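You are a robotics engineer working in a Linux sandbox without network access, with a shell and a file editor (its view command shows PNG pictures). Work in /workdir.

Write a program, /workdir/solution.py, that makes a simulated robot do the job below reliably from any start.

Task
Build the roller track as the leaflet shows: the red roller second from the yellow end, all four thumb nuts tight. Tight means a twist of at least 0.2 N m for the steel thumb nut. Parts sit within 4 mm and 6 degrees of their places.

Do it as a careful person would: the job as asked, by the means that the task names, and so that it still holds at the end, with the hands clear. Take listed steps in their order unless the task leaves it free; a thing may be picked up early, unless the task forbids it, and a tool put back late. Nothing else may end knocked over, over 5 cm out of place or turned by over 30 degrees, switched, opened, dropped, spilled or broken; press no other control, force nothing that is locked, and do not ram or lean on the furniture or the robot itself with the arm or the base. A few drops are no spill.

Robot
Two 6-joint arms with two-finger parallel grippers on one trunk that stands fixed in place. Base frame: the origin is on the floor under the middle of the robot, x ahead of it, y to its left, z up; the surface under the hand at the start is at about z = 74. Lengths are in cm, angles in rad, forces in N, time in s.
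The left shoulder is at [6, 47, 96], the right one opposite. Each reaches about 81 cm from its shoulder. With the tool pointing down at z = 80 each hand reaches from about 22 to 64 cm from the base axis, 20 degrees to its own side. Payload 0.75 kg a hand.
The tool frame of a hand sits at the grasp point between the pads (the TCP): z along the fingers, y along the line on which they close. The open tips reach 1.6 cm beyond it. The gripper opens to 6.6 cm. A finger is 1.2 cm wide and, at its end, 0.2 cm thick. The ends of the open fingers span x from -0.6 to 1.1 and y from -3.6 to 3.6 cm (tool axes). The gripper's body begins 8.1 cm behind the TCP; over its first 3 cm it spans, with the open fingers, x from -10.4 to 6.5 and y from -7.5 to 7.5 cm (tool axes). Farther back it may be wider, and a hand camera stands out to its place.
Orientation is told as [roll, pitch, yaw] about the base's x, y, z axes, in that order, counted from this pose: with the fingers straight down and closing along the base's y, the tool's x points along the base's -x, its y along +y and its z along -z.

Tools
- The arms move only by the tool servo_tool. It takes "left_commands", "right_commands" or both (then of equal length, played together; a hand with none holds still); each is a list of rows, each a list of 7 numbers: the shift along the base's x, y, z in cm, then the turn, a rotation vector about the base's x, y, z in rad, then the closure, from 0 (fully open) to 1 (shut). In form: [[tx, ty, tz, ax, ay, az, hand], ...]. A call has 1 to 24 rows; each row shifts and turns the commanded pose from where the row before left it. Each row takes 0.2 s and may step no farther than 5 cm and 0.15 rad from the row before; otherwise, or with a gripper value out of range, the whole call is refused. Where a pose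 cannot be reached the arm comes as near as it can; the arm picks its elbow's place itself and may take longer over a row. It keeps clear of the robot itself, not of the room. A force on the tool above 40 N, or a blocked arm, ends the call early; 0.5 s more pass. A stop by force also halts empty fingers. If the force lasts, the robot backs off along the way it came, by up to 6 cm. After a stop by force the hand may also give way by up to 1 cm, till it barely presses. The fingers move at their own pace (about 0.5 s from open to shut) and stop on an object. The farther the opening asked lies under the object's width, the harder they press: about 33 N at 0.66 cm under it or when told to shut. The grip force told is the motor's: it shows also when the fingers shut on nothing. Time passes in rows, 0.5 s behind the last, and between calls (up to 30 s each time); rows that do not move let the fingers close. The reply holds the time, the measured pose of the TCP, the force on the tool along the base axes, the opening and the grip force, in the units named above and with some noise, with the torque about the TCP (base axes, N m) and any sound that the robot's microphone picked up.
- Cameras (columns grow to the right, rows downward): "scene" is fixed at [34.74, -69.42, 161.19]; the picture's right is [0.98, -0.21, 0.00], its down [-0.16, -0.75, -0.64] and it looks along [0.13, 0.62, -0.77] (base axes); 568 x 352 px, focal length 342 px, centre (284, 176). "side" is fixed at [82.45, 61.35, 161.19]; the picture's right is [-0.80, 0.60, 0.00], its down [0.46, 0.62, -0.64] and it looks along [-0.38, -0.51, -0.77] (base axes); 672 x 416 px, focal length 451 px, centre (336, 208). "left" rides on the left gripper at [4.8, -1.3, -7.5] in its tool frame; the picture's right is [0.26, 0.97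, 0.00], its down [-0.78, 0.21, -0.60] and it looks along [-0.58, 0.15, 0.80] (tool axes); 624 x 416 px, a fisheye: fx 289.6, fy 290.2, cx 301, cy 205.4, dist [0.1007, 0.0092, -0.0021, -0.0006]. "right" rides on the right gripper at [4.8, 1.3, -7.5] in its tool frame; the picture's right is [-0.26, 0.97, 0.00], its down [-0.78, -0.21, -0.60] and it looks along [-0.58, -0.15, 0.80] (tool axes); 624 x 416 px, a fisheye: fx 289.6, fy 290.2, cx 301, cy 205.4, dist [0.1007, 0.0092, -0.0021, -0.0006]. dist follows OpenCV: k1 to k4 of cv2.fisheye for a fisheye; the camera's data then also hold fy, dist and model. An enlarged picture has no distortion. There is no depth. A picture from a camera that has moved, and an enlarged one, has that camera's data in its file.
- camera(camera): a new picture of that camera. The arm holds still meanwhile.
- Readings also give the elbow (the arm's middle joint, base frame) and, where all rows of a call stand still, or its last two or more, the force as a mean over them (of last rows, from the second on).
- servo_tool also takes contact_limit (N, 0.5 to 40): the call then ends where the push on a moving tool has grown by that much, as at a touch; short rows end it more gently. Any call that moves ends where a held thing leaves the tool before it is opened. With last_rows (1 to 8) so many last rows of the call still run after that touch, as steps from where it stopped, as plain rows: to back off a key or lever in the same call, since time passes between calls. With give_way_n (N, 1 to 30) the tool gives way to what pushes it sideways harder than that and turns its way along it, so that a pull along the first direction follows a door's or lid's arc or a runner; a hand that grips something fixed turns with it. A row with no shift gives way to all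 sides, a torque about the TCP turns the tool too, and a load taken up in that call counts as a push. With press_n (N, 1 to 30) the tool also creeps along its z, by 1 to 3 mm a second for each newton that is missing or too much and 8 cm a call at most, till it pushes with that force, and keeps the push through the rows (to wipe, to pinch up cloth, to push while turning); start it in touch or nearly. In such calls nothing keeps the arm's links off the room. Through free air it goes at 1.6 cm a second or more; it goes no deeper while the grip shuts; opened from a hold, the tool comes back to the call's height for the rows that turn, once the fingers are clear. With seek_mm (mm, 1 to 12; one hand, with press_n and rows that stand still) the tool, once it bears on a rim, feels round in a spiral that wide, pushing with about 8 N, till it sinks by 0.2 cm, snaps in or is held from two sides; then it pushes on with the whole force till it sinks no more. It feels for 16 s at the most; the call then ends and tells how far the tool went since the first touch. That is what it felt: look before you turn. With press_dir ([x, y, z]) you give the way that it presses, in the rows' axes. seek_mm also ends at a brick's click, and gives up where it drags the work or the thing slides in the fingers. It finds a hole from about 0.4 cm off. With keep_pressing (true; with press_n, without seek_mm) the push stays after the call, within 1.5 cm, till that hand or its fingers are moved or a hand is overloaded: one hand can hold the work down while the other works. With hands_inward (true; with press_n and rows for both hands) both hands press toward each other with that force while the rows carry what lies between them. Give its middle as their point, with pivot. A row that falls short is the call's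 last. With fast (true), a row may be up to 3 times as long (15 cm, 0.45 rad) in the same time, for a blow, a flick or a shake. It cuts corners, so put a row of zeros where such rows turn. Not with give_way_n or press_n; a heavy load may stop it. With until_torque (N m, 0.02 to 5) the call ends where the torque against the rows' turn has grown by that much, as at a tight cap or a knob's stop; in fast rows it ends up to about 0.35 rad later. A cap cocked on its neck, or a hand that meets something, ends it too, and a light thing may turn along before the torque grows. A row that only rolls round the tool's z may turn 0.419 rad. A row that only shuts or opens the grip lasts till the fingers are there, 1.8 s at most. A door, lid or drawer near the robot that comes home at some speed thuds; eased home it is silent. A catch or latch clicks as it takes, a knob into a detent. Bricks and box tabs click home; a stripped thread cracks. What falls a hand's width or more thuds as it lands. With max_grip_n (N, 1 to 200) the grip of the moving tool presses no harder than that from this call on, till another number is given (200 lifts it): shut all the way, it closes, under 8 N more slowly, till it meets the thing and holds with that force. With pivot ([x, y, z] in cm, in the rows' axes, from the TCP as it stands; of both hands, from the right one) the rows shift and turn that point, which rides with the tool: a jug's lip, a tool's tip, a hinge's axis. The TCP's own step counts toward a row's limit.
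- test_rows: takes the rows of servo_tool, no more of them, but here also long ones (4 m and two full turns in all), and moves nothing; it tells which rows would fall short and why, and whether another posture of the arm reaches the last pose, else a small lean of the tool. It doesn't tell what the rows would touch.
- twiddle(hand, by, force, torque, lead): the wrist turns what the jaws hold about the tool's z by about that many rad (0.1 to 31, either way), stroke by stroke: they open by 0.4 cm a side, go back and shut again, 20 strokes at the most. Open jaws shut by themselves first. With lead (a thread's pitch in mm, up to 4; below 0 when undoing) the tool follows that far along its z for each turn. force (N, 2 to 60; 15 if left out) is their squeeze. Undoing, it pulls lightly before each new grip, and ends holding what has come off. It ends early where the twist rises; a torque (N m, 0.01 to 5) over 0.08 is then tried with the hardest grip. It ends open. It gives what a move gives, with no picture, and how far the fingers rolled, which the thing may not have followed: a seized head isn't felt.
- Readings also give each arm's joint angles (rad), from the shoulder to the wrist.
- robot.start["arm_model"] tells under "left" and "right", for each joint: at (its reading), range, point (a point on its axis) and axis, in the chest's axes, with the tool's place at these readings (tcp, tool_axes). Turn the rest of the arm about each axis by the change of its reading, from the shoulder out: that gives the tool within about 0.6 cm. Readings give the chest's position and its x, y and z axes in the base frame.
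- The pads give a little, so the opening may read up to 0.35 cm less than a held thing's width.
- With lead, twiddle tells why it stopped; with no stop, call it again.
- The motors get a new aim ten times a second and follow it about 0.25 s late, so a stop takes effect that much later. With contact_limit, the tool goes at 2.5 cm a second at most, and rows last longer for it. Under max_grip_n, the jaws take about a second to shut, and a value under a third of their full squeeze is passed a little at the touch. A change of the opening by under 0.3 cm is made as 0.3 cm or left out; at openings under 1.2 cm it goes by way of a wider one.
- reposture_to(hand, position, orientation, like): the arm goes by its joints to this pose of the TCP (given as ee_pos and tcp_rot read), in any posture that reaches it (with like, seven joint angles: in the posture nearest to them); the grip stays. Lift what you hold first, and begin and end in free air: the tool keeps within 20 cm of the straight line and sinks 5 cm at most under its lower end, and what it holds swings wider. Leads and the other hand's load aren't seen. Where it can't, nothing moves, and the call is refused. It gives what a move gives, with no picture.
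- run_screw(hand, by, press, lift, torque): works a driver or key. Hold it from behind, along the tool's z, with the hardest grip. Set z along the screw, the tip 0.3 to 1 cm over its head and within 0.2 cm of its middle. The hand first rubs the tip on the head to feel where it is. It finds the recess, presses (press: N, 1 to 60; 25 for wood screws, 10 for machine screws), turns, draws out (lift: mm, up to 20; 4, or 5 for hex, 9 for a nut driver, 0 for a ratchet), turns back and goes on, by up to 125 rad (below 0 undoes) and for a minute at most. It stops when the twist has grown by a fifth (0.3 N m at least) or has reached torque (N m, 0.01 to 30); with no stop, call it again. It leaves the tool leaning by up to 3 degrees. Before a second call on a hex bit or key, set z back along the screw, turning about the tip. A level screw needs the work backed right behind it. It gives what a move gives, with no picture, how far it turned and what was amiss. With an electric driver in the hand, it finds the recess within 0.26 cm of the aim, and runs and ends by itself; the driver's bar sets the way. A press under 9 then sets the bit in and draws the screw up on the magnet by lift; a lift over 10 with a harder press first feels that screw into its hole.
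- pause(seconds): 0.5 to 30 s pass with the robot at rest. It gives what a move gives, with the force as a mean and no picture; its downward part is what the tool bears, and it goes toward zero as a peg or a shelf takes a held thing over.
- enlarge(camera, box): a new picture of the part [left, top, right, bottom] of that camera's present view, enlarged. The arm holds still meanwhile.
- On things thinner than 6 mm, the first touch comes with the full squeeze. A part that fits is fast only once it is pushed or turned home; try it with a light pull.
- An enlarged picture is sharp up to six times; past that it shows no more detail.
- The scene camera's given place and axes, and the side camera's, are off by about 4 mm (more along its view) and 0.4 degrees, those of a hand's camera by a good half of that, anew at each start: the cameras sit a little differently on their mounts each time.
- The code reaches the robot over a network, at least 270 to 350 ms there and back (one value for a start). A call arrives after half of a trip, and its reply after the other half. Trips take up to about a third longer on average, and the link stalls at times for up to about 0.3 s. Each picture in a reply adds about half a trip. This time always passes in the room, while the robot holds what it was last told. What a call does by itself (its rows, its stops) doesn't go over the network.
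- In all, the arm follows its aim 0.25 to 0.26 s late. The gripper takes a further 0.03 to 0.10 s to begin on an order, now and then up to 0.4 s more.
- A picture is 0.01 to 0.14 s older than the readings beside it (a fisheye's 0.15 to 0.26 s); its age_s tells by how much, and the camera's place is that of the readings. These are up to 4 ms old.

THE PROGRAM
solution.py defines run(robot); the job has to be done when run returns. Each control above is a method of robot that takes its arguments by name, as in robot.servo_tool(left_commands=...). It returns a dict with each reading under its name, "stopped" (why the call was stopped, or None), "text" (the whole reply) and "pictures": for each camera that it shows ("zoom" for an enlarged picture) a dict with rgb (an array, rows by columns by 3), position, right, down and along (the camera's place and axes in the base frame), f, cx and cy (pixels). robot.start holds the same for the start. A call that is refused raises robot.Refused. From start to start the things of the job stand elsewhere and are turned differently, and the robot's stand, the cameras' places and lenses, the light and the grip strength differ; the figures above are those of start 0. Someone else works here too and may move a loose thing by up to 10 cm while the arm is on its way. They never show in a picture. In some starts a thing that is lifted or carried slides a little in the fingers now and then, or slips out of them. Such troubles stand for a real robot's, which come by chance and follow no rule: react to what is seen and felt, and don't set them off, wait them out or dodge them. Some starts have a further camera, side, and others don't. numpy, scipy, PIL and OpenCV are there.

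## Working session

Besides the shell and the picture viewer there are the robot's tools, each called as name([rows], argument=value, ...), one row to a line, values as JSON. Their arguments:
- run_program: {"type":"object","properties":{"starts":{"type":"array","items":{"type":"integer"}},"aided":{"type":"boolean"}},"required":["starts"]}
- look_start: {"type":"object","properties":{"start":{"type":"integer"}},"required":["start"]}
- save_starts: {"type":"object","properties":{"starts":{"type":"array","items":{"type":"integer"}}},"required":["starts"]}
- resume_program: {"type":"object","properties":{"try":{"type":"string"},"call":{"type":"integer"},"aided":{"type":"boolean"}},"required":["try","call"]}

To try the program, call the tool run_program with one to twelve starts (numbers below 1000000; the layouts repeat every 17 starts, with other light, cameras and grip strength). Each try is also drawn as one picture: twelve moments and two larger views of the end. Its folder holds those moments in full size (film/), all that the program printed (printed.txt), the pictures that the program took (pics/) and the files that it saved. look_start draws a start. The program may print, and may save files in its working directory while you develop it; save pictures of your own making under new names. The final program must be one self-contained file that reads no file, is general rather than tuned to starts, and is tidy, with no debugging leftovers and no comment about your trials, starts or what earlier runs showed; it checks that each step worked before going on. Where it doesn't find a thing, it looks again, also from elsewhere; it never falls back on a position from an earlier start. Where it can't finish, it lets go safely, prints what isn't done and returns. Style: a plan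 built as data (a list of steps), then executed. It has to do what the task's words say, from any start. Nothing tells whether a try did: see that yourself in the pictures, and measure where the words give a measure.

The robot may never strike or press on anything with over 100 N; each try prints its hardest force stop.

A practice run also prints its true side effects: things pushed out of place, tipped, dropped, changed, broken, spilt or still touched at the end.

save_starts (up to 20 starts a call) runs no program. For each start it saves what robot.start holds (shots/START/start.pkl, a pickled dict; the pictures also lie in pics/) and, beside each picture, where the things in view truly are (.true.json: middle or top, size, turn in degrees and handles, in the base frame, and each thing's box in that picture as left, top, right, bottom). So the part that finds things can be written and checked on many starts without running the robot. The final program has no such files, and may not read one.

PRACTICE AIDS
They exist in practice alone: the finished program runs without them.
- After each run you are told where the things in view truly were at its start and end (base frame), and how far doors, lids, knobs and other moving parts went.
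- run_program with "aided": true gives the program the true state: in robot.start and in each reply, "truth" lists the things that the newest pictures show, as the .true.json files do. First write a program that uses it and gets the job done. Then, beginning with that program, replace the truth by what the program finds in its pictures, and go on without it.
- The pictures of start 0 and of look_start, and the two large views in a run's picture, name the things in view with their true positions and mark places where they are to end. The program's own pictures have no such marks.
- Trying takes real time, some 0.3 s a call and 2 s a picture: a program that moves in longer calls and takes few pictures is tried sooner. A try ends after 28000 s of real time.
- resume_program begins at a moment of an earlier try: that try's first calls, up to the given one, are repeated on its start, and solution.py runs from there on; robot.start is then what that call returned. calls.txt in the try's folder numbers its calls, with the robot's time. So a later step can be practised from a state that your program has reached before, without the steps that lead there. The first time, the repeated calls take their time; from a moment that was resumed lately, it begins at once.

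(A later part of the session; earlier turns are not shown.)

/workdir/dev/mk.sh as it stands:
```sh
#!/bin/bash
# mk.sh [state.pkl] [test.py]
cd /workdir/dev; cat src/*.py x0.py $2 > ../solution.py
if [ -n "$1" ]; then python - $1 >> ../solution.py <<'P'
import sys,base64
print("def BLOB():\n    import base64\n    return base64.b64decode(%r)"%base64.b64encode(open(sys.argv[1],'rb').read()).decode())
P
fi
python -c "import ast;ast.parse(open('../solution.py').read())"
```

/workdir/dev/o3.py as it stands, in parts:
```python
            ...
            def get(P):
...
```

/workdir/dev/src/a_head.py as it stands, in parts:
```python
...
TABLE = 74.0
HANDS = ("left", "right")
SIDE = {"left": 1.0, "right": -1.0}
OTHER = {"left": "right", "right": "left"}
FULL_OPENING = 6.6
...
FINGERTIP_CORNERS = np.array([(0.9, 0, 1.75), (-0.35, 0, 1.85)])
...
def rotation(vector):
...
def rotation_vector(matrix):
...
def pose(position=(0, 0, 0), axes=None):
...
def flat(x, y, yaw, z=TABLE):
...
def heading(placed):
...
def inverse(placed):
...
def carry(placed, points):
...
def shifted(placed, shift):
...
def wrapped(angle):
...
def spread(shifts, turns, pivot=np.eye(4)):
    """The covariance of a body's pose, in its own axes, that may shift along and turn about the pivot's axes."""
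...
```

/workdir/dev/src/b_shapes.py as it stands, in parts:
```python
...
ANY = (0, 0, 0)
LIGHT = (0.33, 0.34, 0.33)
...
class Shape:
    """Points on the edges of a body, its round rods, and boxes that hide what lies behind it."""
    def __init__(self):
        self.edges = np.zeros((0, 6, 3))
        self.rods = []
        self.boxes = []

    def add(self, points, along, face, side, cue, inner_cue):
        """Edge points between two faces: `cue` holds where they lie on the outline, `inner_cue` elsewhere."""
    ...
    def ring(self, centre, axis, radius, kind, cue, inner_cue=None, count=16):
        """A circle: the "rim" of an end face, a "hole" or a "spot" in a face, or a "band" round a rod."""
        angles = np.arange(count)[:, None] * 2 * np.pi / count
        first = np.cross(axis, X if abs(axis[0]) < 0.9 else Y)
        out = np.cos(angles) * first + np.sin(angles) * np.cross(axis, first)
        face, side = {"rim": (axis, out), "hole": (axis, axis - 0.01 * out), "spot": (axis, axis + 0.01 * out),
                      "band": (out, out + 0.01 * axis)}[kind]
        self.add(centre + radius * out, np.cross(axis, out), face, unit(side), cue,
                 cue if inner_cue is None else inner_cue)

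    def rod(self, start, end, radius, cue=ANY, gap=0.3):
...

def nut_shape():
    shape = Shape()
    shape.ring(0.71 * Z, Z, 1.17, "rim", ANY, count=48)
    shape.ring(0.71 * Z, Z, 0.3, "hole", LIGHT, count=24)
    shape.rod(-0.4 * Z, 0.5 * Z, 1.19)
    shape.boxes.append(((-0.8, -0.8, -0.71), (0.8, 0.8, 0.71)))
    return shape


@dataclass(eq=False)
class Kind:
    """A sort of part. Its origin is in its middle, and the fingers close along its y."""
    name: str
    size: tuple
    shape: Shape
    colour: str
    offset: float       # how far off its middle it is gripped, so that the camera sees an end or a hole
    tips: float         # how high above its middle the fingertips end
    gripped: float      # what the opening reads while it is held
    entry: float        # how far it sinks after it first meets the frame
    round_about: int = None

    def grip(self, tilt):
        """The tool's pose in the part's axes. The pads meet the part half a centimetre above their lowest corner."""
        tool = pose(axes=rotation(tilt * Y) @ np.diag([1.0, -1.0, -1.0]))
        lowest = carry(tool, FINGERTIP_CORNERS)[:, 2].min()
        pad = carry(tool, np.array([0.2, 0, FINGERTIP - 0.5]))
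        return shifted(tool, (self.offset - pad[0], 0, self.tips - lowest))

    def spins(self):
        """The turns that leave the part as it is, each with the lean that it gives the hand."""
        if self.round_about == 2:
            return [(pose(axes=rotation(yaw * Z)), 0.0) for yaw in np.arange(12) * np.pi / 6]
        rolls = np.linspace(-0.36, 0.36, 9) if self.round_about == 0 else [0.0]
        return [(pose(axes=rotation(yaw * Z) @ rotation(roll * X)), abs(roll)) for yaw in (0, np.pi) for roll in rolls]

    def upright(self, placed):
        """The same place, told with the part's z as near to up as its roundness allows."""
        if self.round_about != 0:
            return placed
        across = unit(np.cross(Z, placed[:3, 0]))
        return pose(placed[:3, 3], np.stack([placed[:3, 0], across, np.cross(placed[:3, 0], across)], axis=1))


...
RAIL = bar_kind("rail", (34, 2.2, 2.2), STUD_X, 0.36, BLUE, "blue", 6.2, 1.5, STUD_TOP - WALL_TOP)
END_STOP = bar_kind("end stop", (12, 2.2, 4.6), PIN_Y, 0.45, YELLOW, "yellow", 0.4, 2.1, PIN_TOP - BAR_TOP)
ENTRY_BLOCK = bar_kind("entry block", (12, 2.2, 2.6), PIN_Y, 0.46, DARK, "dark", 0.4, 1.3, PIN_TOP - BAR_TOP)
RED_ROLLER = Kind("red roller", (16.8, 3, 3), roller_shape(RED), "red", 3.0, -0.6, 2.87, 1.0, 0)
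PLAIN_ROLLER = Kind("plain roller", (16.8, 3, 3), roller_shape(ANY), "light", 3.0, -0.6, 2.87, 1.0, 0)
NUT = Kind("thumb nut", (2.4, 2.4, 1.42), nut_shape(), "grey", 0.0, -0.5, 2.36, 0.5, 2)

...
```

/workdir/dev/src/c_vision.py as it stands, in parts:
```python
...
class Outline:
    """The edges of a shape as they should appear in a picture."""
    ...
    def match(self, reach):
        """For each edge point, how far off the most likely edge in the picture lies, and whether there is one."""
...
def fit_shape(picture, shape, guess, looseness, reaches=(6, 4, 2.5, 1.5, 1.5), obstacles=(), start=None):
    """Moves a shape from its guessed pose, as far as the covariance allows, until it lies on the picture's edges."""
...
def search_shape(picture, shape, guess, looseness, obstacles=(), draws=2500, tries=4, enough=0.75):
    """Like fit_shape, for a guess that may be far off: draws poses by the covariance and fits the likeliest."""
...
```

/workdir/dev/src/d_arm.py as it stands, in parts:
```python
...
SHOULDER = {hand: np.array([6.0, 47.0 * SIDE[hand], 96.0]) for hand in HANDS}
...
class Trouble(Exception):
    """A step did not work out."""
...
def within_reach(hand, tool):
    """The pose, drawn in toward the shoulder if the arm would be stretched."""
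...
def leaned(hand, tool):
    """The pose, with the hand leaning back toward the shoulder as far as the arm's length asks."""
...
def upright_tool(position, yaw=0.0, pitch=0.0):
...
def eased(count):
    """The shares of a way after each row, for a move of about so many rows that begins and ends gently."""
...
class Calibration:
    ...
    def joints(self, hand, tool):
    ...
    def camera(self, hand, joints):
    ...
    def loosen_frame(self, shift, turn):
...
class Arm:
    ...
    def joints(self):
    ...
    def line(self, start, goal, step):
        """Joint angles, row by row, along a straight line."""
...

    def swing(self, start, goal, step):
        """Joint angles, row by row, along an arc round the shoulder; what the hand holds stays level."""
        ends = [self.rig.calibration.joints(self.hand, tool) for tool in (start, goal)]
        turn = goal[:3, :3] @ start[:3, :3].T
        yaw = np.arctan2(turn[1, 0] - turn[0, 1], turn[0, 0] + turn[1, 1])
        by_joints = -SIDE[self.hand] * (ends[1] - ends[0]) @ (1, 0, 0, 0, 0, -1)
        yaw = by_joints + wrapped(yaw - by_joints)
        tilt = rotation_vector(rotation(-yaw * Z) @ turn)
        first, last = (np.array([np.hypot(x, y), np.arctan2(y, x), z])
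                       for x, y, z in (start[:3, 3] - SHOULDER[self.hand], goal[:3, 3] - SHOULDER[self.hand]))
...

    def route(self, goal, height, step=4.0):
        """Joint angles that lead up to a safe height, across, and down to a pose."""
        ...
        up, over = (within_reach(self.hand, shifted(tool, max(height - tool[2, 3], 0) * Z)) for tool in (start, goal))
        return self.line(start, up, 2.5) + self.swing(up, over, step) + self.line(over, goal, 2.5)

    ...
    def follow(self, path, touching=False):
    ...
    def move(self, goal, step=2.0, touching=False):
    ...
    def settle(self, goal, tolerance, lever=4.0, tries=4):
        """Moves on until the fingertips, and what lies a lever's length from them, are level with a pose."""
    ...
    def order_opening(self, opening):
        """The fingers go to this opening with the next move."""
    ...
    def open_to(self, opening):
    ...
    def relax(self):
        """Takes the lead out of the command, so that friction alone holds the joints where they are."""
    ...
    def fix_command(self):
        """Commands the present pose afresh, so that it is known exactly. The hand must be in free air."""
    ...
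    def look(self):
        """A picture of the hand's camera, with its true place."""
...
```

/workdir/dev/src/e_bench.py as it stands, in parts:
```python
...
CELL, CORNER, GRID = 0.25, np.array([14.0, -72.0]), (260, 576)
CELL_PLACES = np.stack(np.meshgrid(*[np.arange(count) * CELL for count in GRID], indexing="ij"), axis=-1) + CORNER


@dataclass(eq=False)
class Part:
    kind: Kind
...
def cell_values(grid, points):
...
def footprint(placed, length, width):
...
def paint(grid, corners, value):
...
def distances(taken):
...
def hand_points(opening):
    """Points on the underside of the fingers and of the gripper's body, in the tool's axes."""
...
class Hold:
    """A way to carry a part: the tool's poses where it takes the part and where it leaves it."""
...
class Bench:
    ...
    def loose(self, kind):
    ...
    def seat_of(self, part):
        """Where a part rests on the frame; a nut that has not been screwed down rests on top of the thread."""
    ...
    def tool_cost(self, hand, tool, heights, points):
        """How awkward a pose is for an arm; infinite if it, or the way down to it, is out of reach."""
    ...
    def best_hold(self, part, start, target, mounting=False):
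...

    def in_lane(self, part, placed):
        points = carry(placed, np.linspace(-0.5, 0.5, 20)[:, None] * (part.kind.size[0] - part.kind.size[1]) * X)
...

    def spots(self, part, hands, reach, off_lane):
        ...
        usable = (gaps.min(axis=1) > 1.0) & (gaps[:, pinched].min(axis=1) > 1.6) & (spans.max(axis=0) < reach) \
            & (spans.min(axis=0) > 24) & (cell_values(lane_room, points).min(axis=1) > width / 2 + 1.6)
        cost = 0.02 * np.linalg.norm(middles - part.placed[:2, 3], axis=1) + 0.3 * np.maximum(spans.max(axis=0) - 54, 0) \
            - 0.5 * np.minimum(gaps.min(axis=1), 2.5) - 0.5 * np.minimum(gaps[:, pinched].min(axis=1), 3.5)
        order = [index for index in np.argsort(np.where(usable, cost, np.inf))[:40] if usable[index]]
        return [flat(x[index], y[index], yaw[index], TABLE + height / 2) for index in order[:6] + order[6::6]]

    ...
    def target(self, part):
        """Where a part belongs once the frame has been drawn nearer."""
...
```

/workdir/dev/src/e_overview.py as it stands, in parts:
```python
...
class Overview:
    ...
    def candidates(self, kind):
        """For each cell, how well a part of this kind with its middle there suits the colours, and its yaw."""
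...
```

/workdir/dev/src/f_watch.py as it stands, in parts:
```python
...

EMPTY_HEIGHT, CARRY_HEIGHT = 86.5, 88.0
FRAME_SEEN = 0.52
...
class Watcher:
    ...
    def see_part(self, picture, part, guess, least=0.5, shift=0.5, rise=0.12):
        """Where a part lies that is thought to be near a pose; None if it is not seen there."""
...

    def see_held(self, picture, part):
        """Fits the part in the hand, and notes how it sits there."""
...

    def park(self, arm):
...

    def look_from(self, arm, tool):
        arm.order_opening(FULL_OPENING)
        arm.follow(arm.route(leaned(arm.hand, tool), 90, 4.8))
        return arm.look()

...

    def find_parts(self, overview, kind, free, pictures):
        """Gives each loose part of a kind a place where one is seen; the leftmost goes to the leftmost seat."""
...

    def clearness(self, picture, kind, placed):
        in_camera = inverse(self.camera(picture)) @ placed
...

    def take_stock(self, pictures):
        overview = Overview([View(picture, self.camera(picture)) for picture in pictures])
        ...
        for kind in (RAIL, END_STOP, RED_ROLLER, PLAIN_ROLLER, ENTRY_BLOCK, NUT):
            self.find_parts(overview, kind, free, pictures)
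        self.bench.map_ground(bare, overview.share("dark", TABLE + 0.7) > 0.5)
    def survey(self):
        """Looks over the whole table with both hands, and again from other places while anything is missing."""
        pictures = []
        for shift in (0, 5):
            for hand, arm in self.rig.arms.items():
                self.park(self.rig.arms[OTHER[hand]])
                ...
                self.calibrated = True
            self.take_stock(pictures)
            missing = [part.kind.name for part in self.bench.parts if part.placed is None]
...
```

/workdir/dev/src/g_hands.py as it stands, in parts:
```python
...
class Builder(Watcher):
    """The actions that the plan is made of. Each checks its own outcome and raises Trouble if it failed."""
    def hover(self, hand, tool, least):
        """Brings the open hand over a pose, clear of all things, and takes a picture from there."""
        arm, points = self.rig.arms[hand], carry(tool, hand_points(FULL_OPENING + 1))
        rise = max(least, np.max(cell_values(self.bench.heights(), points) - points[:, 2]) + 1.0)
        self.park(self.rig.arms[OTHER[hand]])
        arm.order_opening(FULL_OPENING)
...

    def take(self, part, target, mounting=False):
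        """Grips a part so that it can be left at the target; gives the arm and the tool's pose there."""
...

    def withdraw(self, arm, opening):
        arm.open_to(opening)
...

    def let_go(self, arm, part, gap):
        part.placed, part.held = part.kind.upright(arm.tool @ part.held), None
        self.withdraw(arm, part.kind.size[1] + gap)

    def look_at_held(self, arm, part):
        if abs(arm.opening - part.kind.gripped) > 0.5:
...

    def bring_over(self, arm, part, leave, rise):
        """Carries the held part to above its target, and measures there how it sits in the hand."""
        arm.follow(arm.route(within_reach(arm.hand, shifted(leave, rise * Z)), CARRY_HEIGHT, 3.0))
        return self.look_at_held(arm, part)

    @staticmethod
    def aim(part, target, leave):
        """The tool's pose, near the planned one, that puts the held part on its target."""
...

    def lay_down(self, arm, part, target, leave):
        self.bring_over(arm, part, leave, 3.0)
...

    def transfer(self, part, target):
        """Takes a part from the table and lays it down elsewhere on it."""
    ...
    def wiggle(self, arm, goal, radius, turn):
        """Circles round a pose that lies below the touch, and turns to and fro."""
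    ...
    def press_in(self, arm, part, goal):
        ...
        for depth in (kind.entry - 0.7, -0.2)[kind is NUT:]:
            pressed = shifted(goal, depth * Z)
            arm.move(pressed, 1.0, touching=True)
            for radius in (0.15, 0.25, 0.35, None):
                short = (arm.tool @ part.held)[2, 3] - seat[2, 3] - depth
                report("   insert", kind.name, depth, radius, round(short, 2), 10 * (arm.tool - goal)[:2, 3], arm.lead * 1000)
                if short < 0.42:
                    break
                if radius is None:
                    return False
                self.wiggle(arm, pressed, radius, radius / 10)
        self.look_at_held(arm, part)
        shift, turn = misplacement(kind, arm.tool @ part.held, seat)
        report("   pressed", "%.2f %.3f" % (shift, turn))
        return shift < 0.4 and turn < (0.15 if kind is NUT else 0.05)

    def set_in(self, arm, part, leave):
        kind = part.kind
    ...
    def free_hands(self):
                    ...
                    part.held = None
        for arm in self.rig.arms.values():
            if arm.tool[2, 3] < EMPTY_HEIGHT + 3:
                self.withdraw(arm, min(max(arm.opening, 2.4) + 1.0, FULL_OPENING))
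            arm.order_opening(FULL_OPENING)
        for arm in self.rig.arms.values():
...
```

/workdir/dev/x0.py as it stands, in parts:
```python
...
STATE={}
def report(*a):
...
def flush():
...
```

```bash
cd /workdir/dev; rm -rf old/src2; cp -r src old/src2; python - <<'E'
def sub(f,a,b):
    s=open(f).read(); assert s.count(a)==1,(f,a,s.count(a)); open(f,'w').write(s.replace(a,b))
def cut(f,a,z,b):
    s=open(f).read(); i=s.index(a); j=s.index(z,i); open(f,'w').write(s[:i]+b+s[j:])
# ---- shapes
cut('src/b_shapes.py','def nut_shape():','@dataclass(eq=False)\nclass Kind','''def nut_shape():
    """A knurled disc on a collar."""
    shape = Shape()
    shape.ring(0.71 * Z, Z, 1.17, "rim", ANY, count=48)
    shape.ring(0.71 * Z, Z, 0.3, "hole", LIGHT, count=24)
    shape.rod(-0.1 * Z, 0.55 * Z, 1.19)
    shape.ring(-0.21 * Z, -Z, 1.17, "rim", ANY, count=24)
    shape.ring(-0.71 * Z, -Z, 0.78, "rim", ANY, count=32)
    shape.ring(-0.71 * Z, -Z, 0.3, "hole", LIGHT, count=24)
    for angle in np.radians((22, 45, 68)):
        x, y = np.cos(angle), np.sin(angle)
        shape.boxes += [((-radius * x, -radius * y, low), (radius * x, radius * y, high))
                        for radius, low, high in ((1.17, -0.21, 0.71), (0.78, -0.71, 0))]
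    return shape


''')
sub('src/b_shapes.py','''    round_about: int = None

''','''    round_about: int = None
    tip_axis: tuple = (1, 0, 0)
    tip_angles: tuple = (0, np.pi / 2)     # the ways it can lie on the table, turned about the tip axis

    def hull(self):
        """Points on the part's surface that are the first to touch something."""
        if self.round_about == 2:
            return np.array([(radius * np.cos(angle), radius * np.sin(angle), z) for angle in np.arange(8) * np.pi / 4
                             for radius, z in ((1.22, 0.71), (1.22, -0.21), (0.8, -0.71))])
        corners = itertools.product(np.linspace(-0.5, 0.5, int(self.size[0])), (-0.5, 0.5), (-0.5, 0.5))
        return np.array(list(corners)) * self.size

    def tipped(self, x, y, yaw, angle):
        """The part's pose when it touches the table, turned about its tip axis."""
        axes = rotation(yaw * Z) @ rotation(np.multiply(angle, self.tip_axis))
        return pose((x, y, TABLE - np.min(self.hull() @ axes[2])), axes)

''')
sub('src/b_shapes.py','''"red", 3.0, -0.6, 2.87, 1.0, 0)''','''"red", 3.0, -0.6, 2.87, 1.0, 0, tip_angles=(0,))''')
sub('src/b_shapes.py','''"light", 3.0, -0.6, 2.87, 1.0, 0)''','''"light", 3.0, -0.6, 2.87, 1.0, 0, tip_angles=(0,))''')
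sub('src/b_shapes.py','''"grey", 0.0, -0.5, 2.36, 0.5, 2)''','''"grey", 0.0, -0.5, 2.36, 0.5, 2,
           (0, 1, 0), (0, 0.87, np.pi / 2, np.pi))''')
# ---- arm
cut('src/d_arm.py','    def swing(self','    def route(self','''    def arc(self, start, goal, step, lever, bulge=0.0):
        """Poses, row by row, along an arc round the shoulder; what the hand holds stays level."""
        ends = [self.rig.calibration.joints(self.hand, tool) for tool in (start, goal)]
        turn = goal[:3, :3] @ start[:3, :3].T
        yaw = np.arctan2(turn[1, 0] - turn[0, 1], turn[0, 0] + turn[1, 1])
        by_joints = -SIDE[self.hand] * (ends[1] - ends[0]) @ (1, 0, 0, 0, 0, -1)
        yaw = by_joints + wrapped(yaw - by_joints)
        tilt = rotation_vector(rotation(-yaw * Z) @ turn)
        first, last = (np.array([np.hypot(x, y), np.arctan2(y, x), z])
                       for x, y, z in (start[:3, 3] - SHOULDER[self.hand], goal[:3, 3] - SHOULDER[self.hand]))
        length = np.linalg.norm(np.abs(last - first) * (1, max(first[0], last[0]), 1) + 2.5 * abs(bulge) * X)
        tools = []
        for share in eased(max(length, np.linalg.norm(tilt + yaw * Z) * lever) / step):
            radius, bearing, height = first + share * (last - first) + bulge * np.sin(np.pi * share) * X
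            tool = pose(SHOULDER[self.hand] + (radius * np.cos(bearing), radius * np.sin(bearing), height),
                        rotation(share * yaw * Z) @ rotation(share * tilt) @ start[:3, :3])
            tools.append(within_reach(self.hand, tool))
        return tools

    def through(self, tools):
        return [self.rig.calibration.joints(self.hand, within_reach(self.hand, tool)) for tool in tools]

''')
sub('src/d_arm.py','self.swing(up, over, step)','self.through(self.arc(up, over, step, step / 0.135))')
# ---- bench
sub('src/e_bench.py','cell_values(lane_room, points).min(axis=1) > width / 2 + 1.6)','cell_values(lane_room, points).min(axis=1) > width / 2 + 2.3)')
sub('src/e_bench.py','''            - 0.5 * np.minimum(gaps.min(axis=1), 2.5) - 0.5 * np.minimum(gaps[:, pinched].min(axis=1), 3.5)
''','''            - 0.5 * np.minimum(gaps.min(axis=1), 2.5) - 0.5 * np.minimum(gaps[:, pinched].min(axis=1), 3.5) \\
            - 0.08 * np.minimum(cell_values(distances(self.table == 0), middles), 12)
''')
sub('src/e_bench.py','''    def in_lane(self''','''    def turning_hold(self, part, yaw, angle):
        """The best way to lift a part that lies tipped, and to lay it down turned toward upright."""
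        kind, heights, options = part.kind, self.heights(part), []
        points = hand_points(np.ptp(kind.hull() @ rotation(np.multiply(angle, kind.tip_axis))[1]) + 1.0)
        spots = [part.placed] + [spot for hand in HANDS for spot in self.spots(part, (hand,), 50, False)[6:]]
        turns = np.arange(12) * np.pi / 6
        for hand, turn in itertools.product(HANDS, turns if angle == np.pi else [0]):
            placed = pose(part.placed[:3, 3], rotation(turn * Z) @ part.placed[:3, :3])
            for spin, tilt in itertools.product((0, np.pi), (-0.8, -0.65, -0.5, 0, 0.5, 0.65, 0.8) if kind is NUT else [0]):
                take = flat(*placed[:2, 3], yaw + turn + spin, placed[2, 3]) @ kind.grip(tilt)
                take = shifted(take, 0.25 * (kind is NUT) * placed[:3, 2])
                take = shifted(take, max(0, TABLE + 0.25 - carry(take, FINGERTIP_CORNERS)[:, 2].min()) * Z)
                options.append((self.tool_cost(hand, take, heights, points) + (abs(tilt) - 0.65) ** 2, hand, take, placed))
        holds = []
        for cost, hand, take, placed in sorted(options, key=lambda option: option[0])[:16]:
            for spot, turn, (by, price) in itertools.product(spots, turns, ((1.35 if kind is NUT else 1.0, 0), (0, 3))):
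                if cost + price < min((hold.cost for hold in holds), default=9):
                    leave = kind.tipped(*spot[:2, 3], turn, max(angle - by, 0)) @ inverse(placed) @ take
                    holds.append(Hold(cost + price + self.tool_cost(hand, leave, heights, points)
                                      + 0.01 * np.linalg.norm((leave - take)[:2, 3]), hand, take, leave))
        return min((hold for hold in holds if hold.cost < 9), key=lambda hold: hold.cost, default=None)

    def low_way(self, arm, part, goal):
        """Poses along the lowest arc on which a held part clears all things, and would not fall off the table."""
        points = np.r_[hand_points(arm.opening), carry(part.held, part.kind.hull())]
        heights = cv2.dilate(self.heights(), cv2.getStructuringElement(cv2.MORPH_ELLIPSE, (15, 15)))
        inland, lever, ways = distances(self.table == 0), max(14, np.abs(points[:, 0]).max()), []
        for bulge in (0, -4, 4, -8, 8, -13, 13):
            tools = [arm.tool] + arm.arc(arm.tool, goal, 2.0, lever, bulge)
            needed = np.array([tool[2, 3] + CLEARANCE + np.max(cell_values(heights, moved) - moved[:, 2])
                               for tool in tools for moved in [carry(tool, points)]])
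            rows = np.arange(len(tools))
            levels = np.max(needed - 2.0 * np.maximum(np.abs(rows[:, None] - rows) - 1, 0), axis=1)
            tools = [shifted(tool, (level - tool[2, 3]) * Z) for tool, level in zip(tools, levels)]
            places = np.array([(tool @ part.held)[:3, 3] for tool in tools])
            cramped = np.maximum(0, 24 - np.linalg.norm(places[:, :2] - SHOULDER[arm.hand][:2], axis=1))
            ways.append((np.sum(places[:, 2] - TABLE + 2 * np.maximum(0, 9 - cell_values(inland, places)) + 20 * cramped)
                         + 3 * np.sum(cell_values(heights, places) - TABLE), tools))
        return min(ways, key=lambda way: way[0])[1]

    def in_lane(self''')
sub('src/e_bench.py','''CELL_PLACES = np.stack(''','''CLEARANCE = 1.8
CELL_PLACES = np.stack(''')
sub('src/f_watch.py','EMPTY_HEIGHT, CARRY_HEIGHT = 86.5, 88.0','EMPTY_HEIGHT = 86.5')
# ---- watch
cut('src/f_watch.py','    def find_parts(self','    def clearness(self','''    def find_parts(self, overview, kind, free, pictures, trust):
        """Gives each loose part of a kind a place where one is seen; the leftmost goes to the leftmost seat.

        Colours alone count where they score above `trust`, since a part that has fallen may lie in any way.
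        """
        def see(part, guess, least):
            return self.see_part(max(pictures, key=lambda picture: self.clearness(picture, kind, guess)), part, guess, least)

        parts = sorted(self.bench.loose(kind), key=lambda part: self.bench.seat_of(part)[1, 3])
        (length, width, height), places, doubtful = kind.size, [], []
        scores, yaws = overview.candidates(kind) if parts else (None, None)
        for _ in range(len(parts) + 8):
            if len(places) == len(parts):
                break
            best = np.unravel_index(np.argmax(scores * free), GRID)
            guess = flat(*CELL_PLACES[best], yaws[best], TABLE + (1.9 if kind.round_about == 0 else height / 2))
            report("  candidate", kind.name, "%.2f" % scores[best], guess[:2, 3])
            placed = see(parts[0], guess, max(0.5, 1.27 - scores[best]))
            if placed is None:
                doubtful += [guess] * int(scores[best] > trust)
                paint(scores, footprint(guess, 1.3 * length, width + 1), 0)
            else:
                places.append(placed)
                paint(scores, footprint(placed, 1.3 * length + 1, width + 1.6), 0)
                paint(free, footprint(placed, length + 1, width + 1.6), 0)
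        for part in list(parts):
            if len(places) < len(parts):
                part.placed = see(part, self.bench.seat_of(part), 0.55)
                parts = [other for other in parts if other.placed is None]
        for part, placed in zip(parts, sorted((places + doubtful)[:len(parts)], key=lambda placed: placed[1, 3])):
            part.placed = placed

''')
sub('src/f_watch.py','def take_stock(self, pictures):','def take_stock(self, pictures, trust):')
sub('src/f_watch.py','self.find_parts(overview, kind, free, pictures)','self.find_parts(overview, kind, free, pictures, trust)')
sub('src/f_watch.py','''        for shift in (0, 5):
''','''        for arm in self.rig.arms.values():
            arm.fix_command()
        for shift, trust in ((0, 0.88), (5, 0.55)):
''')
sub('src/f_watch.py','self.take_stock(pictures)','self.take_stock(pictures, trust)')
# ---- hands
cut('src/g_hands.py','    def take(self','    def withdraw(self','''    def grip(self, arm, part, take):
        """Lowers the hand round a part and shuts it."""
        kind, held = part.kind, inverse(take) @ part.placed
        width = np.ptp(carry(held, kind.hull())[:, 1]) if kind.round_about is None else kind.size[1]
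        arm.open_to(min(width + 1.3, FULL_OPENING))
        for rise, tolerance in ((kind.size[2] / 2 - kind.tips + 1.5, 0.25), (0, 0.16)):
            arm.move(shifted(take, rise * Z))
            arm.settle(shifted(take, rise * Z), tolerance, tries=2)
        arm.open_to(0)
        report("   opening", "%.2f" % arm.opening, self.rig.reply[arm.hand + "_gripper_force"], 10 * (arm.tool - take)[:3, 3])
        if abs(arm.opening - kind.gripped - width + kind.size[1]) > 0.14:
            raise Trouble(f"the grip on the {kind.name} failed")
        part.held, part.holder, part.taken = inverse(arm.tool) @ part.placed, arm, arm.tool
        part.held[1, 3] = 0

    def take(self, part, target, mounting=False):
        """Grips a part so that it can be left at the target; gives the arm and the tool's pose there."""
        kind = part.kind
        for examined in (False, True):
            hold = self.bench.best_hold(part, part.placed, target, mounting)
            if hold is None:
                raise Trouble(f"no hand can carry the {kind.name} there")
            report("TAKE", kind.name, hold.hand, "%.2f" % hold.cost, part.placed[:3, 3], "to", target[:3, 3], "mounting" * mounting)
            picture = self.hover(hold.hand, hold.take, 4.5)
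            seen = self.see_part(picture, part, part.placed, 0.42, 0.6, 0.2)
            if seen is not None and (examined or self.stands_upright(picture, kind, seen)):
                arm, take = self.rig.arms[hold.hand], seen @ inverse(part.placed) @ hold.take
                part.placed = seen
                self.grip(arm, part, take)
                self.see_held(arm.look(), part)
                return arm, hold.leave
            if not examined:
                self.put_right(part, hold.hand)
        raise Trouble(f"the {kind.name} is not where it was")

    def put_right(self, part, hand):
        """Looks at a part from all sides, and turns it upright if it has tipped over."""
        for _ in range(5):
            yaw, angle = self.examine(part, hand)
            if angle == 0:
                return
            hold = self.bench.turning_hold(part, yaw, angle)
            if hold is None:
                break
            self.turn_over(part, hold)
            hand = hold.hand
        raise Trouble(f"the {part.kind.name} cannot be set upright")

    def turn_over(self, part, hold):
        arm = self.rig.arms[hold.hand]
        report("TURN", part.kind.name, hold.hand, "%.2f" % hold.cost, hold.take[:3, 3], hold.take[:3, 2], hold.leave[:3, 3], hold.leave[:3, 2])
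        self.hover(hold.hand, hold.take, 4.5)
        self.grip(arm, part, hold.take)
        self.carry_to(arm, part, shifted(hold.leave, CLEARANCE * Z))
        self.touch_down(arm, part, hold.leave)
        part.placed, part.held = arm.tool @ part.held, None
        arm.open_to(arm.opening + 0.9)
        arm.move(shifted(arm.tool, -3 * arm.tool[:3, 2]), 0.7)
        self.withdraw(arm, arm.opening)

''')
cut('src/g_hands.py','    def let_go(self','    def look_at_held(self','''    def let_go(self, arm, part, gap):
        part.placed, part.held = part.kind.upright(arm.tool @ part.held), None
        self.withdraw(arm, part.kind.size[1] + gap)

''')
cut('src/g_hands.py','    def bring_over(self','    @staticmethod','''    def carry_to(self, arm, part, goal):
        tools = self.bench.low_way(arm, part, goal)
        report("   carry", len(tools), np.array([tool[2, 3] for tool in tools]))
        end = within_reach(arm.hand, tools[-1])
        arm.follow(arm.line(arm.tool, within_reach(arm.hand, tools[0]), 1.5) + arm.through(tools[1:]) + arm.line(end, goal, 1.5))

    def bring_over(self, arm, part, leave, rise):
        """Carries the held part to above its target, and measures there how it sits in the hand."""
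        self.carry_to(arm, part, within_reach(arm.hand, shifted(leave, rise * Z)))
        return self.look_at_held(arm, part)

''')
cut('src/g_hands.py','    def lay_down(self','    def transfer(self','''    def touch_down(self, arm, part, goal):
        arm.move(shifted(goal, 0.6 * Z))
        for depth in (0.1, 0.3):
            arm.move(shifted(goal, -depth * Z), 0.7, touching=True)
            report("   lay", 10 * (arm.tool - goal)[:3, 3], arm.lead * 1000)
        if arm.tool[2, 3] > goal[2, 3] + 0.8:
            raise Trouble(f"something is in the way of the {part.kind.name}")
        arm.relax()

    def lay_down(self, arm, part, target, leave):
        self.bring_over(arm, part, leave, CLEARANCE + 0.3)
        self.touch_down(arm, part, self.aim(part, target, leave))
        self.let_go(arm, part, 1.0)

''')
cut('src/g_hands.py','''            pressed = shifted(goal, depth * Z)
''','''        self.look_at_held(arm, part)
        shift, turn''','''            pressed = shifted(goal, depth * Z)
            arm.move(pressed, 1.0, touching=True)
            for radius in (0.2, 0.28, 0.35, 0.42, None):
                short = (arm.tool @ part.held)[2, 3] - seat[2, 3] - depth
                report("   insert", kind.name, "%.1f" % depth, radius, round(short, 2), 10 * (arm.tool - goal)[:2, 3], arm.lead * 1000)
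                if short < 0.44:
                    break
                if radius is None:
                    return False
                # A soft arm that presses down also slides outward, so the circle is shifted against that.
                pressed = shifted(pressed, np.clip((goal - arm.tool)[:3, 3], -0.25, 0.25) * (1, 1, 0))
                self.wiggle(arm, pressed, radius, radius / 10)
                self.calibration.loosen_frame(0.04, 0.002)
        arm.move(goal, touching=True)
        arm.relax()
''')
sub('src/f_watch.py','''    def see_held(self''','''    def stands_upright(self, picture, kind, placed):
        """Whether the holes of a part show where they belong."""
        holes = Shape()
        holes.edges = kind.shape.edges[kind.shape.holes]
        outline = Outline(picture, holes, inverse(self.camera(picture)) @ placed, ())
        if len(outline.points) < 8:
            return kind.round_about == 0
        offsets, found = outline.match(2)
        report("  holes %.2f" % np.mean(found & (np.abs(offsets) < 1.5)), len(found))
        return np.mean(found & (np.abs(offsets) < 1.5)) > 0.5

    def look_round(self, hand, place):
        """Pictures of a place from several sides."""
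        arm, pictures = self.rig.arms[hand], []
        self.park(self.rig.arms[OTHER[hand]])
        outward = np.arctan2(*(place - SHOULDER[hand])[1::-1])
        for yaw in outward + np.array([-2.4, -0.8, 0.8, 2.4]):
            tool = upright_tool(place + (0, 0, 0), yaw)
            tool = shifted(tool, 3 * tool[:3, 0])
            pictures.append(self.look_from(arm, shifted(tool, self.clear_rise(tool, 5.5) * Z), 0))
        return pictures

    def clear_rise(self, tool, least):
        """How high above a pose the wide open hand clears all things."""
        points = carry(tool, hand_points(FULL_OPENING + 1))
        return max(least, np.max(cell_values(self.bench.heights(), points) - points[:, 2]) + 1.0)

    def examine(self, part, hand):
        """Finds out how a part lies; gives its yaw and the angle by which it is tipped."""
        pictures = self.look_round(hand, part.placed[:3, 3])
        return self.judge(part, pictures)

    def judge(self, part, pictures):
        kind, views = part.kind, [inverse(self.camera(picture)) for picture in pictures]
        options = []
        for angle in kind.tip_angles:
            yaws = np.arange(12) * np.pi / 6 if kind is NUT and 0 < angle < np.pi else [heading(part.placed)]
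            for yaw, (picture, view) in itertools.product(yaws, zip(pictures, views)):
                guess = kind.tipped(*part.placed[:2, 3], yaw, angle)
                level = inverse(guess) @ flat(*guess[:2, 3], yaw, guess[2, 3])
                looseness = spread((0.6, 0.6, 0.12), (0.01, 0.01, 0.2 if len(yaws) > 1 else 0.03), level)
                fit = search_shape(picture, kind.shape, view @ guess, looseness, draws=800, tries=2)
                options.append((fit.quality, angle, inverse(view) @ fit.placed))
        scored = []
        for _, angle, placed in sorted(options, key=lambda option: -option[0])[:30]:
            fits = [fit_shape(picture, kind.shape, view @ placed, spread(0.1, 0.03), (3, 2, 1.5))
                    for picture, view in zip(pictures, views)]
            scored.append((np.mean([fit.quality for fit in fits]), angle, placed))
        quality, angle, placed = max(scored, key=lambda option: option[0])
        report("  examine", kind.name, {a: round(max([q for q, b, _ in scored if a == b], default=0), 2) for a in kind.tip_angles})
        if quality < 0.4:
            raise Trouble(f"the {kind.name} is not where it was")
        yaw = heading(placed @ pose(axes=rotation(np.multiply(-angle, kind.tip_axis))))
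        part.placed = kind.tipped(*placed[:2, 3], yaw, angle)
        return yaw, angle

    def see_held(self''')
sub('src/f_watch.py','''    def look_from(self, arm, tool):
        arm.order_opening(FULL_OPENING)
        arm.follow(arm.route(leaned(arm.hand, tool), 90, 4.8))''','''    def look_from(self, arm, tool, height=90):
        arm.order_opening(FULL_OPENING)
        arm.follow(arm.route(leaned(arm.hand, tool), max(height, EMPTY_HEIGHT), 4.8))''')
cut('src/g_hands.py','''        arm, points = self.rig.arms[hand], carry(tool''','''        self.park(self.rig.arms[OTHER[hand]])''','''        arm, rise = self.rig.arms[hand], self.clear_rise(tool, least)
''')
sub('src/b_shapes.py','''        self.rods = []
''','''        self.holes = []
        self.rods = []
''')
sub('src/b_shapes.py','''        self.add(centre + radius * out, np.cross(axis, out)''','''        if kind == "hole":
            self.holes += range(len(self.edges), len(self.edges) + count)
        self.add(centre + radius * out, np.cross(axis, out)''')
E
cat > t6.py <<'E'
def run(robot):
    b=Builder(robot); b.survey(); DATA=[]
    def truth(p):
        T=[t for t in b.rig.last['truth'] if t['name']=={'thumb nut':'steel thumb nut','rail':'guide rail'}.get(p.kind.name,p.kind.name)]
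        t=min(T,key=lambda t:np.linalg.norm(np.array(t['centre'])-p.placed[:3,3])); report('TRUTH',t['centre'],t['yaw'],t['tilt'],'believed',p.placed[:3,3]); return t
    def turn(p,yaw,angle,to):
        k=p.kind; orig=k.tipped
        k.tipped=lambda x,y,w,a: orig(x,y,w,to if a!=angle else a)
        saved=angle; hold=b.bench.turning_hold(p,yaw,angle if angle else 1e-9) if angle else None
        if not angle:
            k.tipped=lambda x,y,w,a: orig(x,y,w,to if a==0 else 0)
            hold=b.bench.turning_hold(p,yaw,1e-9)
        del k.tipped
        b.turn_over(p,hold); return hold.hand
    def view(p,hand,label):
        c0=STATE['calls']; P=b.look_round(hand,p.placed[:3,3]); t=truth(p); pl=p.placed.copy()
        try: r=b.judge(p,P)
        except Trouble as e: r=None; report('TROUBLE',e)
        report('LABEL',label,r); DATA.append(dict(kind=p.kind.name,label=label,calls=(c0,STATE['calls']),truth=t,placed=pl)); pickle.dump(DATA,open('data.pkl','wb'))
        return r,t
    def settle_as(p,angle):
        k=p.kind; ax=p.placed[:3,:3]@np.array(k.tip_axis); yaw=np.arctan2(ax[1],ax[0])-(np.pi/2 if k is NUT else 0); return yaw
    try:
        nuts=sorted(b.bench.loose(NUT),key=lambda p:np.linalg.norm(p.placed[:2,3]-(42,-35)))
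        for p,seq in ((nuts[0],(np.pi/2,np.pi-.15)),(nuts[1],(0.9,))):
            yaw,angle=heading(p.placed),0; view(p,'right',0); p.placed=NUT.tipped(*p.placed[:2,3],yaw,0)
            for to in seq:
                h=turn(p,yaw,angle,to); yaw=settle_as(p,to); r,t=view(p,h,to); angle=min(NUT.tip_angles,key=lambda a:abs(a-to)); p.placed=NUT.tipped(*p.placed[:2,3],yaw,angle)
            b.put_right(p,h); truth(p)
        for k in (ENTRY_BLOCK,RAIL):
            p=b.bench.loose(k)[-1]; yaw=heading(p.placed)
            h=turn(p,yaw,0,1.0); view(p,h,np.pi/2); b.put_right(p,h); truth(p)
    except Exception: report(traceback.format_exc()); print(traceback.format_exc()[-500:])
    flush()
E
./mk.sh "" t6.py; cat > o8.py <<'E'
from o5 import *
for s in (101,106):
    L,st=LOG(s); r=R(); r.start=st; w=Builder(r)
    cal,table,ground,pl=pickle.load(open(f'/tmp/b{s}.pkl','rb')); w.calibration.__dict__=cal.__dict__; b=w.bench; b.table=table; b.ground=ground
    for p,q in zip(b.parts,pl): p.placed=q
    for k,a in ((NUT,0.87),(NUT,np.pi/2),(NUT,np.pi),(RAIL,np.pi/2),(ENTRY_BLOCK,np.pi/2),(END_STOP,np.pi/2)):
        p=b.loose(k)[0]; old=p.placed; yaw=heading(old); p.placed=k.tipped(*old[:2,3],yaw,a); t0=time.time(); h=b.turning_hold(p,yaw,a)
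        print(k.name,'%.2f %.1fs'%(a,time.time()-t0),h and (round(h.cost,2),h.hand,h.take[:3,3],h.take[:3,2],h.leave[:3,3],h.leave[:3,2]))
        if h:
            arm=w.rig.arms[h.hand]; T=h.take
            class A(Arm):
                tool=T; opening=2.3
            arm.__class__=A; p.held=inverse(T)@p.placed; t0=time.time(); W=b.low_way(arm,p,shifted(h.leave,1.8*Z)); print('   way %.1fs'%(time.time()-t0),np.array([t[2,3] for t in W]).round(1)); p.held=None
        p.placed=old
E
python o8.py
```

```text
thumb nut 0.87 0.1s (np.float64(0.14), 'right', array([ 29.15, -30.28,  76.42]), array([-0.61, -0.  , -0.8 ]), array([ 40.23, -22.66,  76.42]), array([ 0.19,  0.11, -0.98]))
   way 0.0s [78.9 79.8 80.7 80.7 80.7 80.7 80.7 80.7 79.9 78.3]
thumb nut 1.57 0.1s (np.float64(0.38), 'right', array([ 29.21, -30.28,  76.4 ]), array([-0.61, -0.  , -0.8 ]), array([ 27.59, -29.5 ,  76.26]), array([ 0.32, -0.56, -0.76]))
   way 0.0s [78.8 78.8 78.6 80.1 80.5 80.8 80.8 80.8 80.8 80.8 80.6 79.8 78.5 78.3 78.1]
thumb nut 3.14 0.7s (np.float64(0.37), 'right', array([ 27.58, -29.48,  75.93]), array([ 0.3 , -0.52, -0.8 ]), array([ 27.54, -29.42,  76.51]), array([ 0.32, -0.56, -0.76]))
   way 0.0s [77.8 77.9 78.  78.1 78.2 78.5 78.9 78.9 80.  80.  80.  80.  80.  80.  79.9 79.9 79.8 79.8 79.5 79.4 79.3 78.6 78.5 78.5 78.4 78.4 78.3]
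rail 1.57 0.2s (np.float64(1.24), 'right', array([ 34.4 , -16.79,  76.55]), array([ 0.,  0., -1.]), array([ 30.39, -15.37,  76.3 ]), array([ 0.73, -0.42, -0.54]))
   way 0.0s [80.6 80.6 80.6 78.7 78.7 78.8 80.2 82.2 82.2 82.2 83.2 83.2 83.2 83.1 83.  82.9]
entry block 1.57 0.1s (np.float64(0.61), 'left', array([31.01, 34.53, 76.95]), array([ 0.,  0., -1.]), array([30.76, 32.78, 76.69]), array([ 0.  ,  0.84, -0.54]))
   way 0.0s [78.8 78.9 78.9 80.8 82.8 82.8 82.8 83.6 83.6 83.6 83.6 83.5 83.5 83.4 83.3 83.2 83.1]
end stop 1.57 0.1s (np.float64(0.59), 'left', array([37.18, 36.05, 77.15]), array([ 0.,  0., -1.]), array([36.97, 34.13, 77.64]), array([ 0.  ,  0.84, -0.54]))
   way 0.0s [81.6 81.7 81.8 82.  82.1 82.1 82.2 82.2 82.2 82.2 82.2 82.2 82.2 82.2 82.1 82. ]
thumb nut 0.87 0.1s (np.float64(0.03), 'right', array([ 41.51, -18.1 ,  76.42]), array([-0.61, -0.  , -0.8 ]), array([ 40.13, -18.26,  76.42]), array([ 0.19,  0.11, -0.98]))
   way 0.0s [78.4 78.4 78.4 78.5 78.5 78.5 78.5 78.4 78.4 78.3]
thumb nut 1.57 0.3s (np.float64(0.27), 'right', array([ 41.57, -18.1 ,  76.4 ]), array([-0.61, -0.  , -0.8 ]), array([ 40.86, -18.88,  76.26]), array([-0.32,  0.56, -0.76]))
   way 0.0s [78.4 78.4 78.4 78.5 78.5 78.6 78.6 78.6 78.6 78.6 78.6 78.5 78.5 78.5 78.5 78.4 78.4 78.3 78.2 78.1]
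thumb nut 3.14 0.7s (np.float64(0.27), 'right', array([ 41.32, -18.1 ,  75.93]), array([-0.61, -0.  , -0.8 ]), array([ 40.9 , -18.96,  76.51]), array([-0.32,  0.56, -0.76]))
   way 0.0s [78.4 78.4 78.2 78.3 78.3 78.4 78.5 78.6 78.6 78.7 78.7 78.7 78.7 78.7 78.7 78.6 78.6 78.5 78.4 78.3]
rail 1.57 0.2s (np.float64(1.42), 'right', array([40.45, -2.9 , 76.55]), array([ 0.,  0., -1.]), array([ 42.  , -25.78,  76.3 ]), array([ 0.  , -0.84, -0.54]))
   way 0.0s [83.2 83.2 84.2 86.2 86.2 86.6 86.7 86.7 86.7 86.7 84.7 83.8 83.8 81.9 80.3 81.6 81.6 81.6 81.6 81.5 81.5 81.4 81.4 81.4]
entry block 1.57 0.1s (np.float64(1.1), 'left', array([59.26, 60.89, 76.95]), array([ 0.,  0., -1.]), array([53.39, 59.95, 76.69]), array([ 0.42, -0.73, -0.54]))
   way 0.0s [80.4 80.4 79.5 78.8 78.9 78.9 78.9 78.9 78.9 79.  79.  79.  79.  79.  79.  79.  79.  79.  79.  79.  79.  79.  79.  79.  79.  79.  79.  79.  79.  79.  78.9 78.9 78.9 78.9 78.9 78.8 78.8 78.8 78.7
 78.7 78.7 78.7 78.6 78.6 78.5 78.5]
end stop 1.57 0.1s (np.float64(0.67), 'left', array([40.14, 38.39, 77.15]), array([ 0.,  0., -1.]), array([39.94, 40.32, 77.64]), array([ 0.  , -0.84, -0.54]))
   way 0.0s [81.2 81.3 81.5 81.6 81.7 81.8 81.8 81.9 81.9 81.9 81.9 81.9 81.8 82.8 82.8 82.8]
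```

```bash
cd /workdir/dev; ls; wc -l src/*; cat mk.sh; cat t6.py
```

```text
an1.py
ba0.py
ba1.py
ba2.py
base.py
e1.py
e2.py
e3.py
fing.py
fing2.py
geo.py
k0.py
k1.py
ld.py
mk.sh
mont.py
o1.py
o2.py
o3.py
o4.py
o5.py
o6.py
o7.py
o8.py
old
q1.py
q2.py
q3.py
q4.py
q5.py
src
t1.py
t2.py
t3.py
t4.py
t5.py
t6.py
v.py
x0.py
x1.py
x2.py
x3.py
x4.py
x5.py
xa.py
   102 src/a_head.py
   255 src/b_shapes.py
   176 src/c_vision.py
   311 src/d_arm.py
   287 src/e_bench.py
   116 src/e_overview.py
   260 src/f_watch.py
   377 src/g_hands.py
    64 src/h_plan.py
  1948 total
#!/bin/bash
# mk.sh [state.pkl] [test.py]
cd /workdir/dev; cat src/*.py x0.py $2 > ../solution.py
if [ -n "$1" ]; then python - $1 >> ../solution.py <<'P'
import sys,base64
print("def BLOB():\n    import base64\n    return base64.b64decode(%r)"%base64.b64encode(open(sys.argv[1],'rb').read()).decode())
P
fi
python -c "import ast;ast.parse(open('../solution.py').read())"
def run(robot):
    b=Builder(robot); b.survey(); DATA=[]
    def truth(p):
        T=[t for t in b.rig.last['truth'] if t['name']=={'thumb nut':'steel thumb nut','rail':'guide rail'}.get(p.kind.name,p.kind.name)]
        t=min(T,key=lambda t:np.linalg.norm(np.array(t['centre'])-p.placed[:3,3])); report('TRUTH',t['centre'],t['yaw'],t['tilt'],'believed',p.placed[:3,3]); return t
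    def turn(p,yaw,angle,to):
        k=p.kind; orig=k.tipped
        k.tipped=lambda x,y,w,a: orig(x,y,w,to if a!=angle else a)
        saved=angle; hold=b.bench.turning_hold(p,yaw,angle if angle else 1e-9) if angle else None
        if not angle:
            k.tipped=lambda x,y,w,a: orig(x,y,w,to if a==0 else 0)
            hold=b.bench.turning_hold(p,yaw,1e-9)
        del k.tipped
        b.turn_over(p,hold); return hold.hand
    def view(p,hand,label):
        c0=STATE['calls']; P=b.look_round(hand,p.placed[:3,3]); t=truth(p); pl=p.placed.copy()
        try: r=b.judge(p,P)
        except Trouble as e: r=None; report('TROUBLE',e)
        report('LABEL',label,r); DATA.append(dict(kind=p.kind.name,label=label,calls=(c0,STATE['calls']),truth=t,placed=pl)); pickle.dump(DATA,open('data.pkl','wb'))
        return r,t
    def settle_as(p,angle):
        k=p.kind; ax=p.placed[:3,:3]@np.array(k.tip_axis); yaw=np.arctan2(ax[1],ax[0])-(np.pi/2 if k is NUT else 0); return yaw
    try:
        nuts=sorted(b.bench.loose(NUT),key=lambda p:np.linalg.norm(p.placed[:2,3]-(42,-35)))
        for p,seq in ((nuts[0],(np.pi/2,np.pi-.15)),(nuts[1],(0.9,))):
            yaw,angle=heading(p.placed),0; view(p,'right',0); p.placed=NUT.tipped(*p.placed[:2,3],yaw,0)
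            for to in seq:
                h=turn(p,yaw,angle,to); yaw=settle_as(p,to); r,t=view(p,h,to); angle=min(NUT.tip_angles,key=lambda a:abs(a-to)); p.placed=NUT.tipped(*p.placed[:2,3],yaw,angle)
            b.put_right(p,h); truth(p)
        for k in (ENTRY_BLOCK,RAIL):
            p=b.bench.loose(k)[-1]; yaw=heading(p.placed)
            h=turn(p,yaw,0,1.0); view(p,h,np.pi/2); b.put_right(p,h); truth(p)
    except Exception: report(traceback.format_exc()); print(traceback.format_exc()[-500:])
    flush()
```

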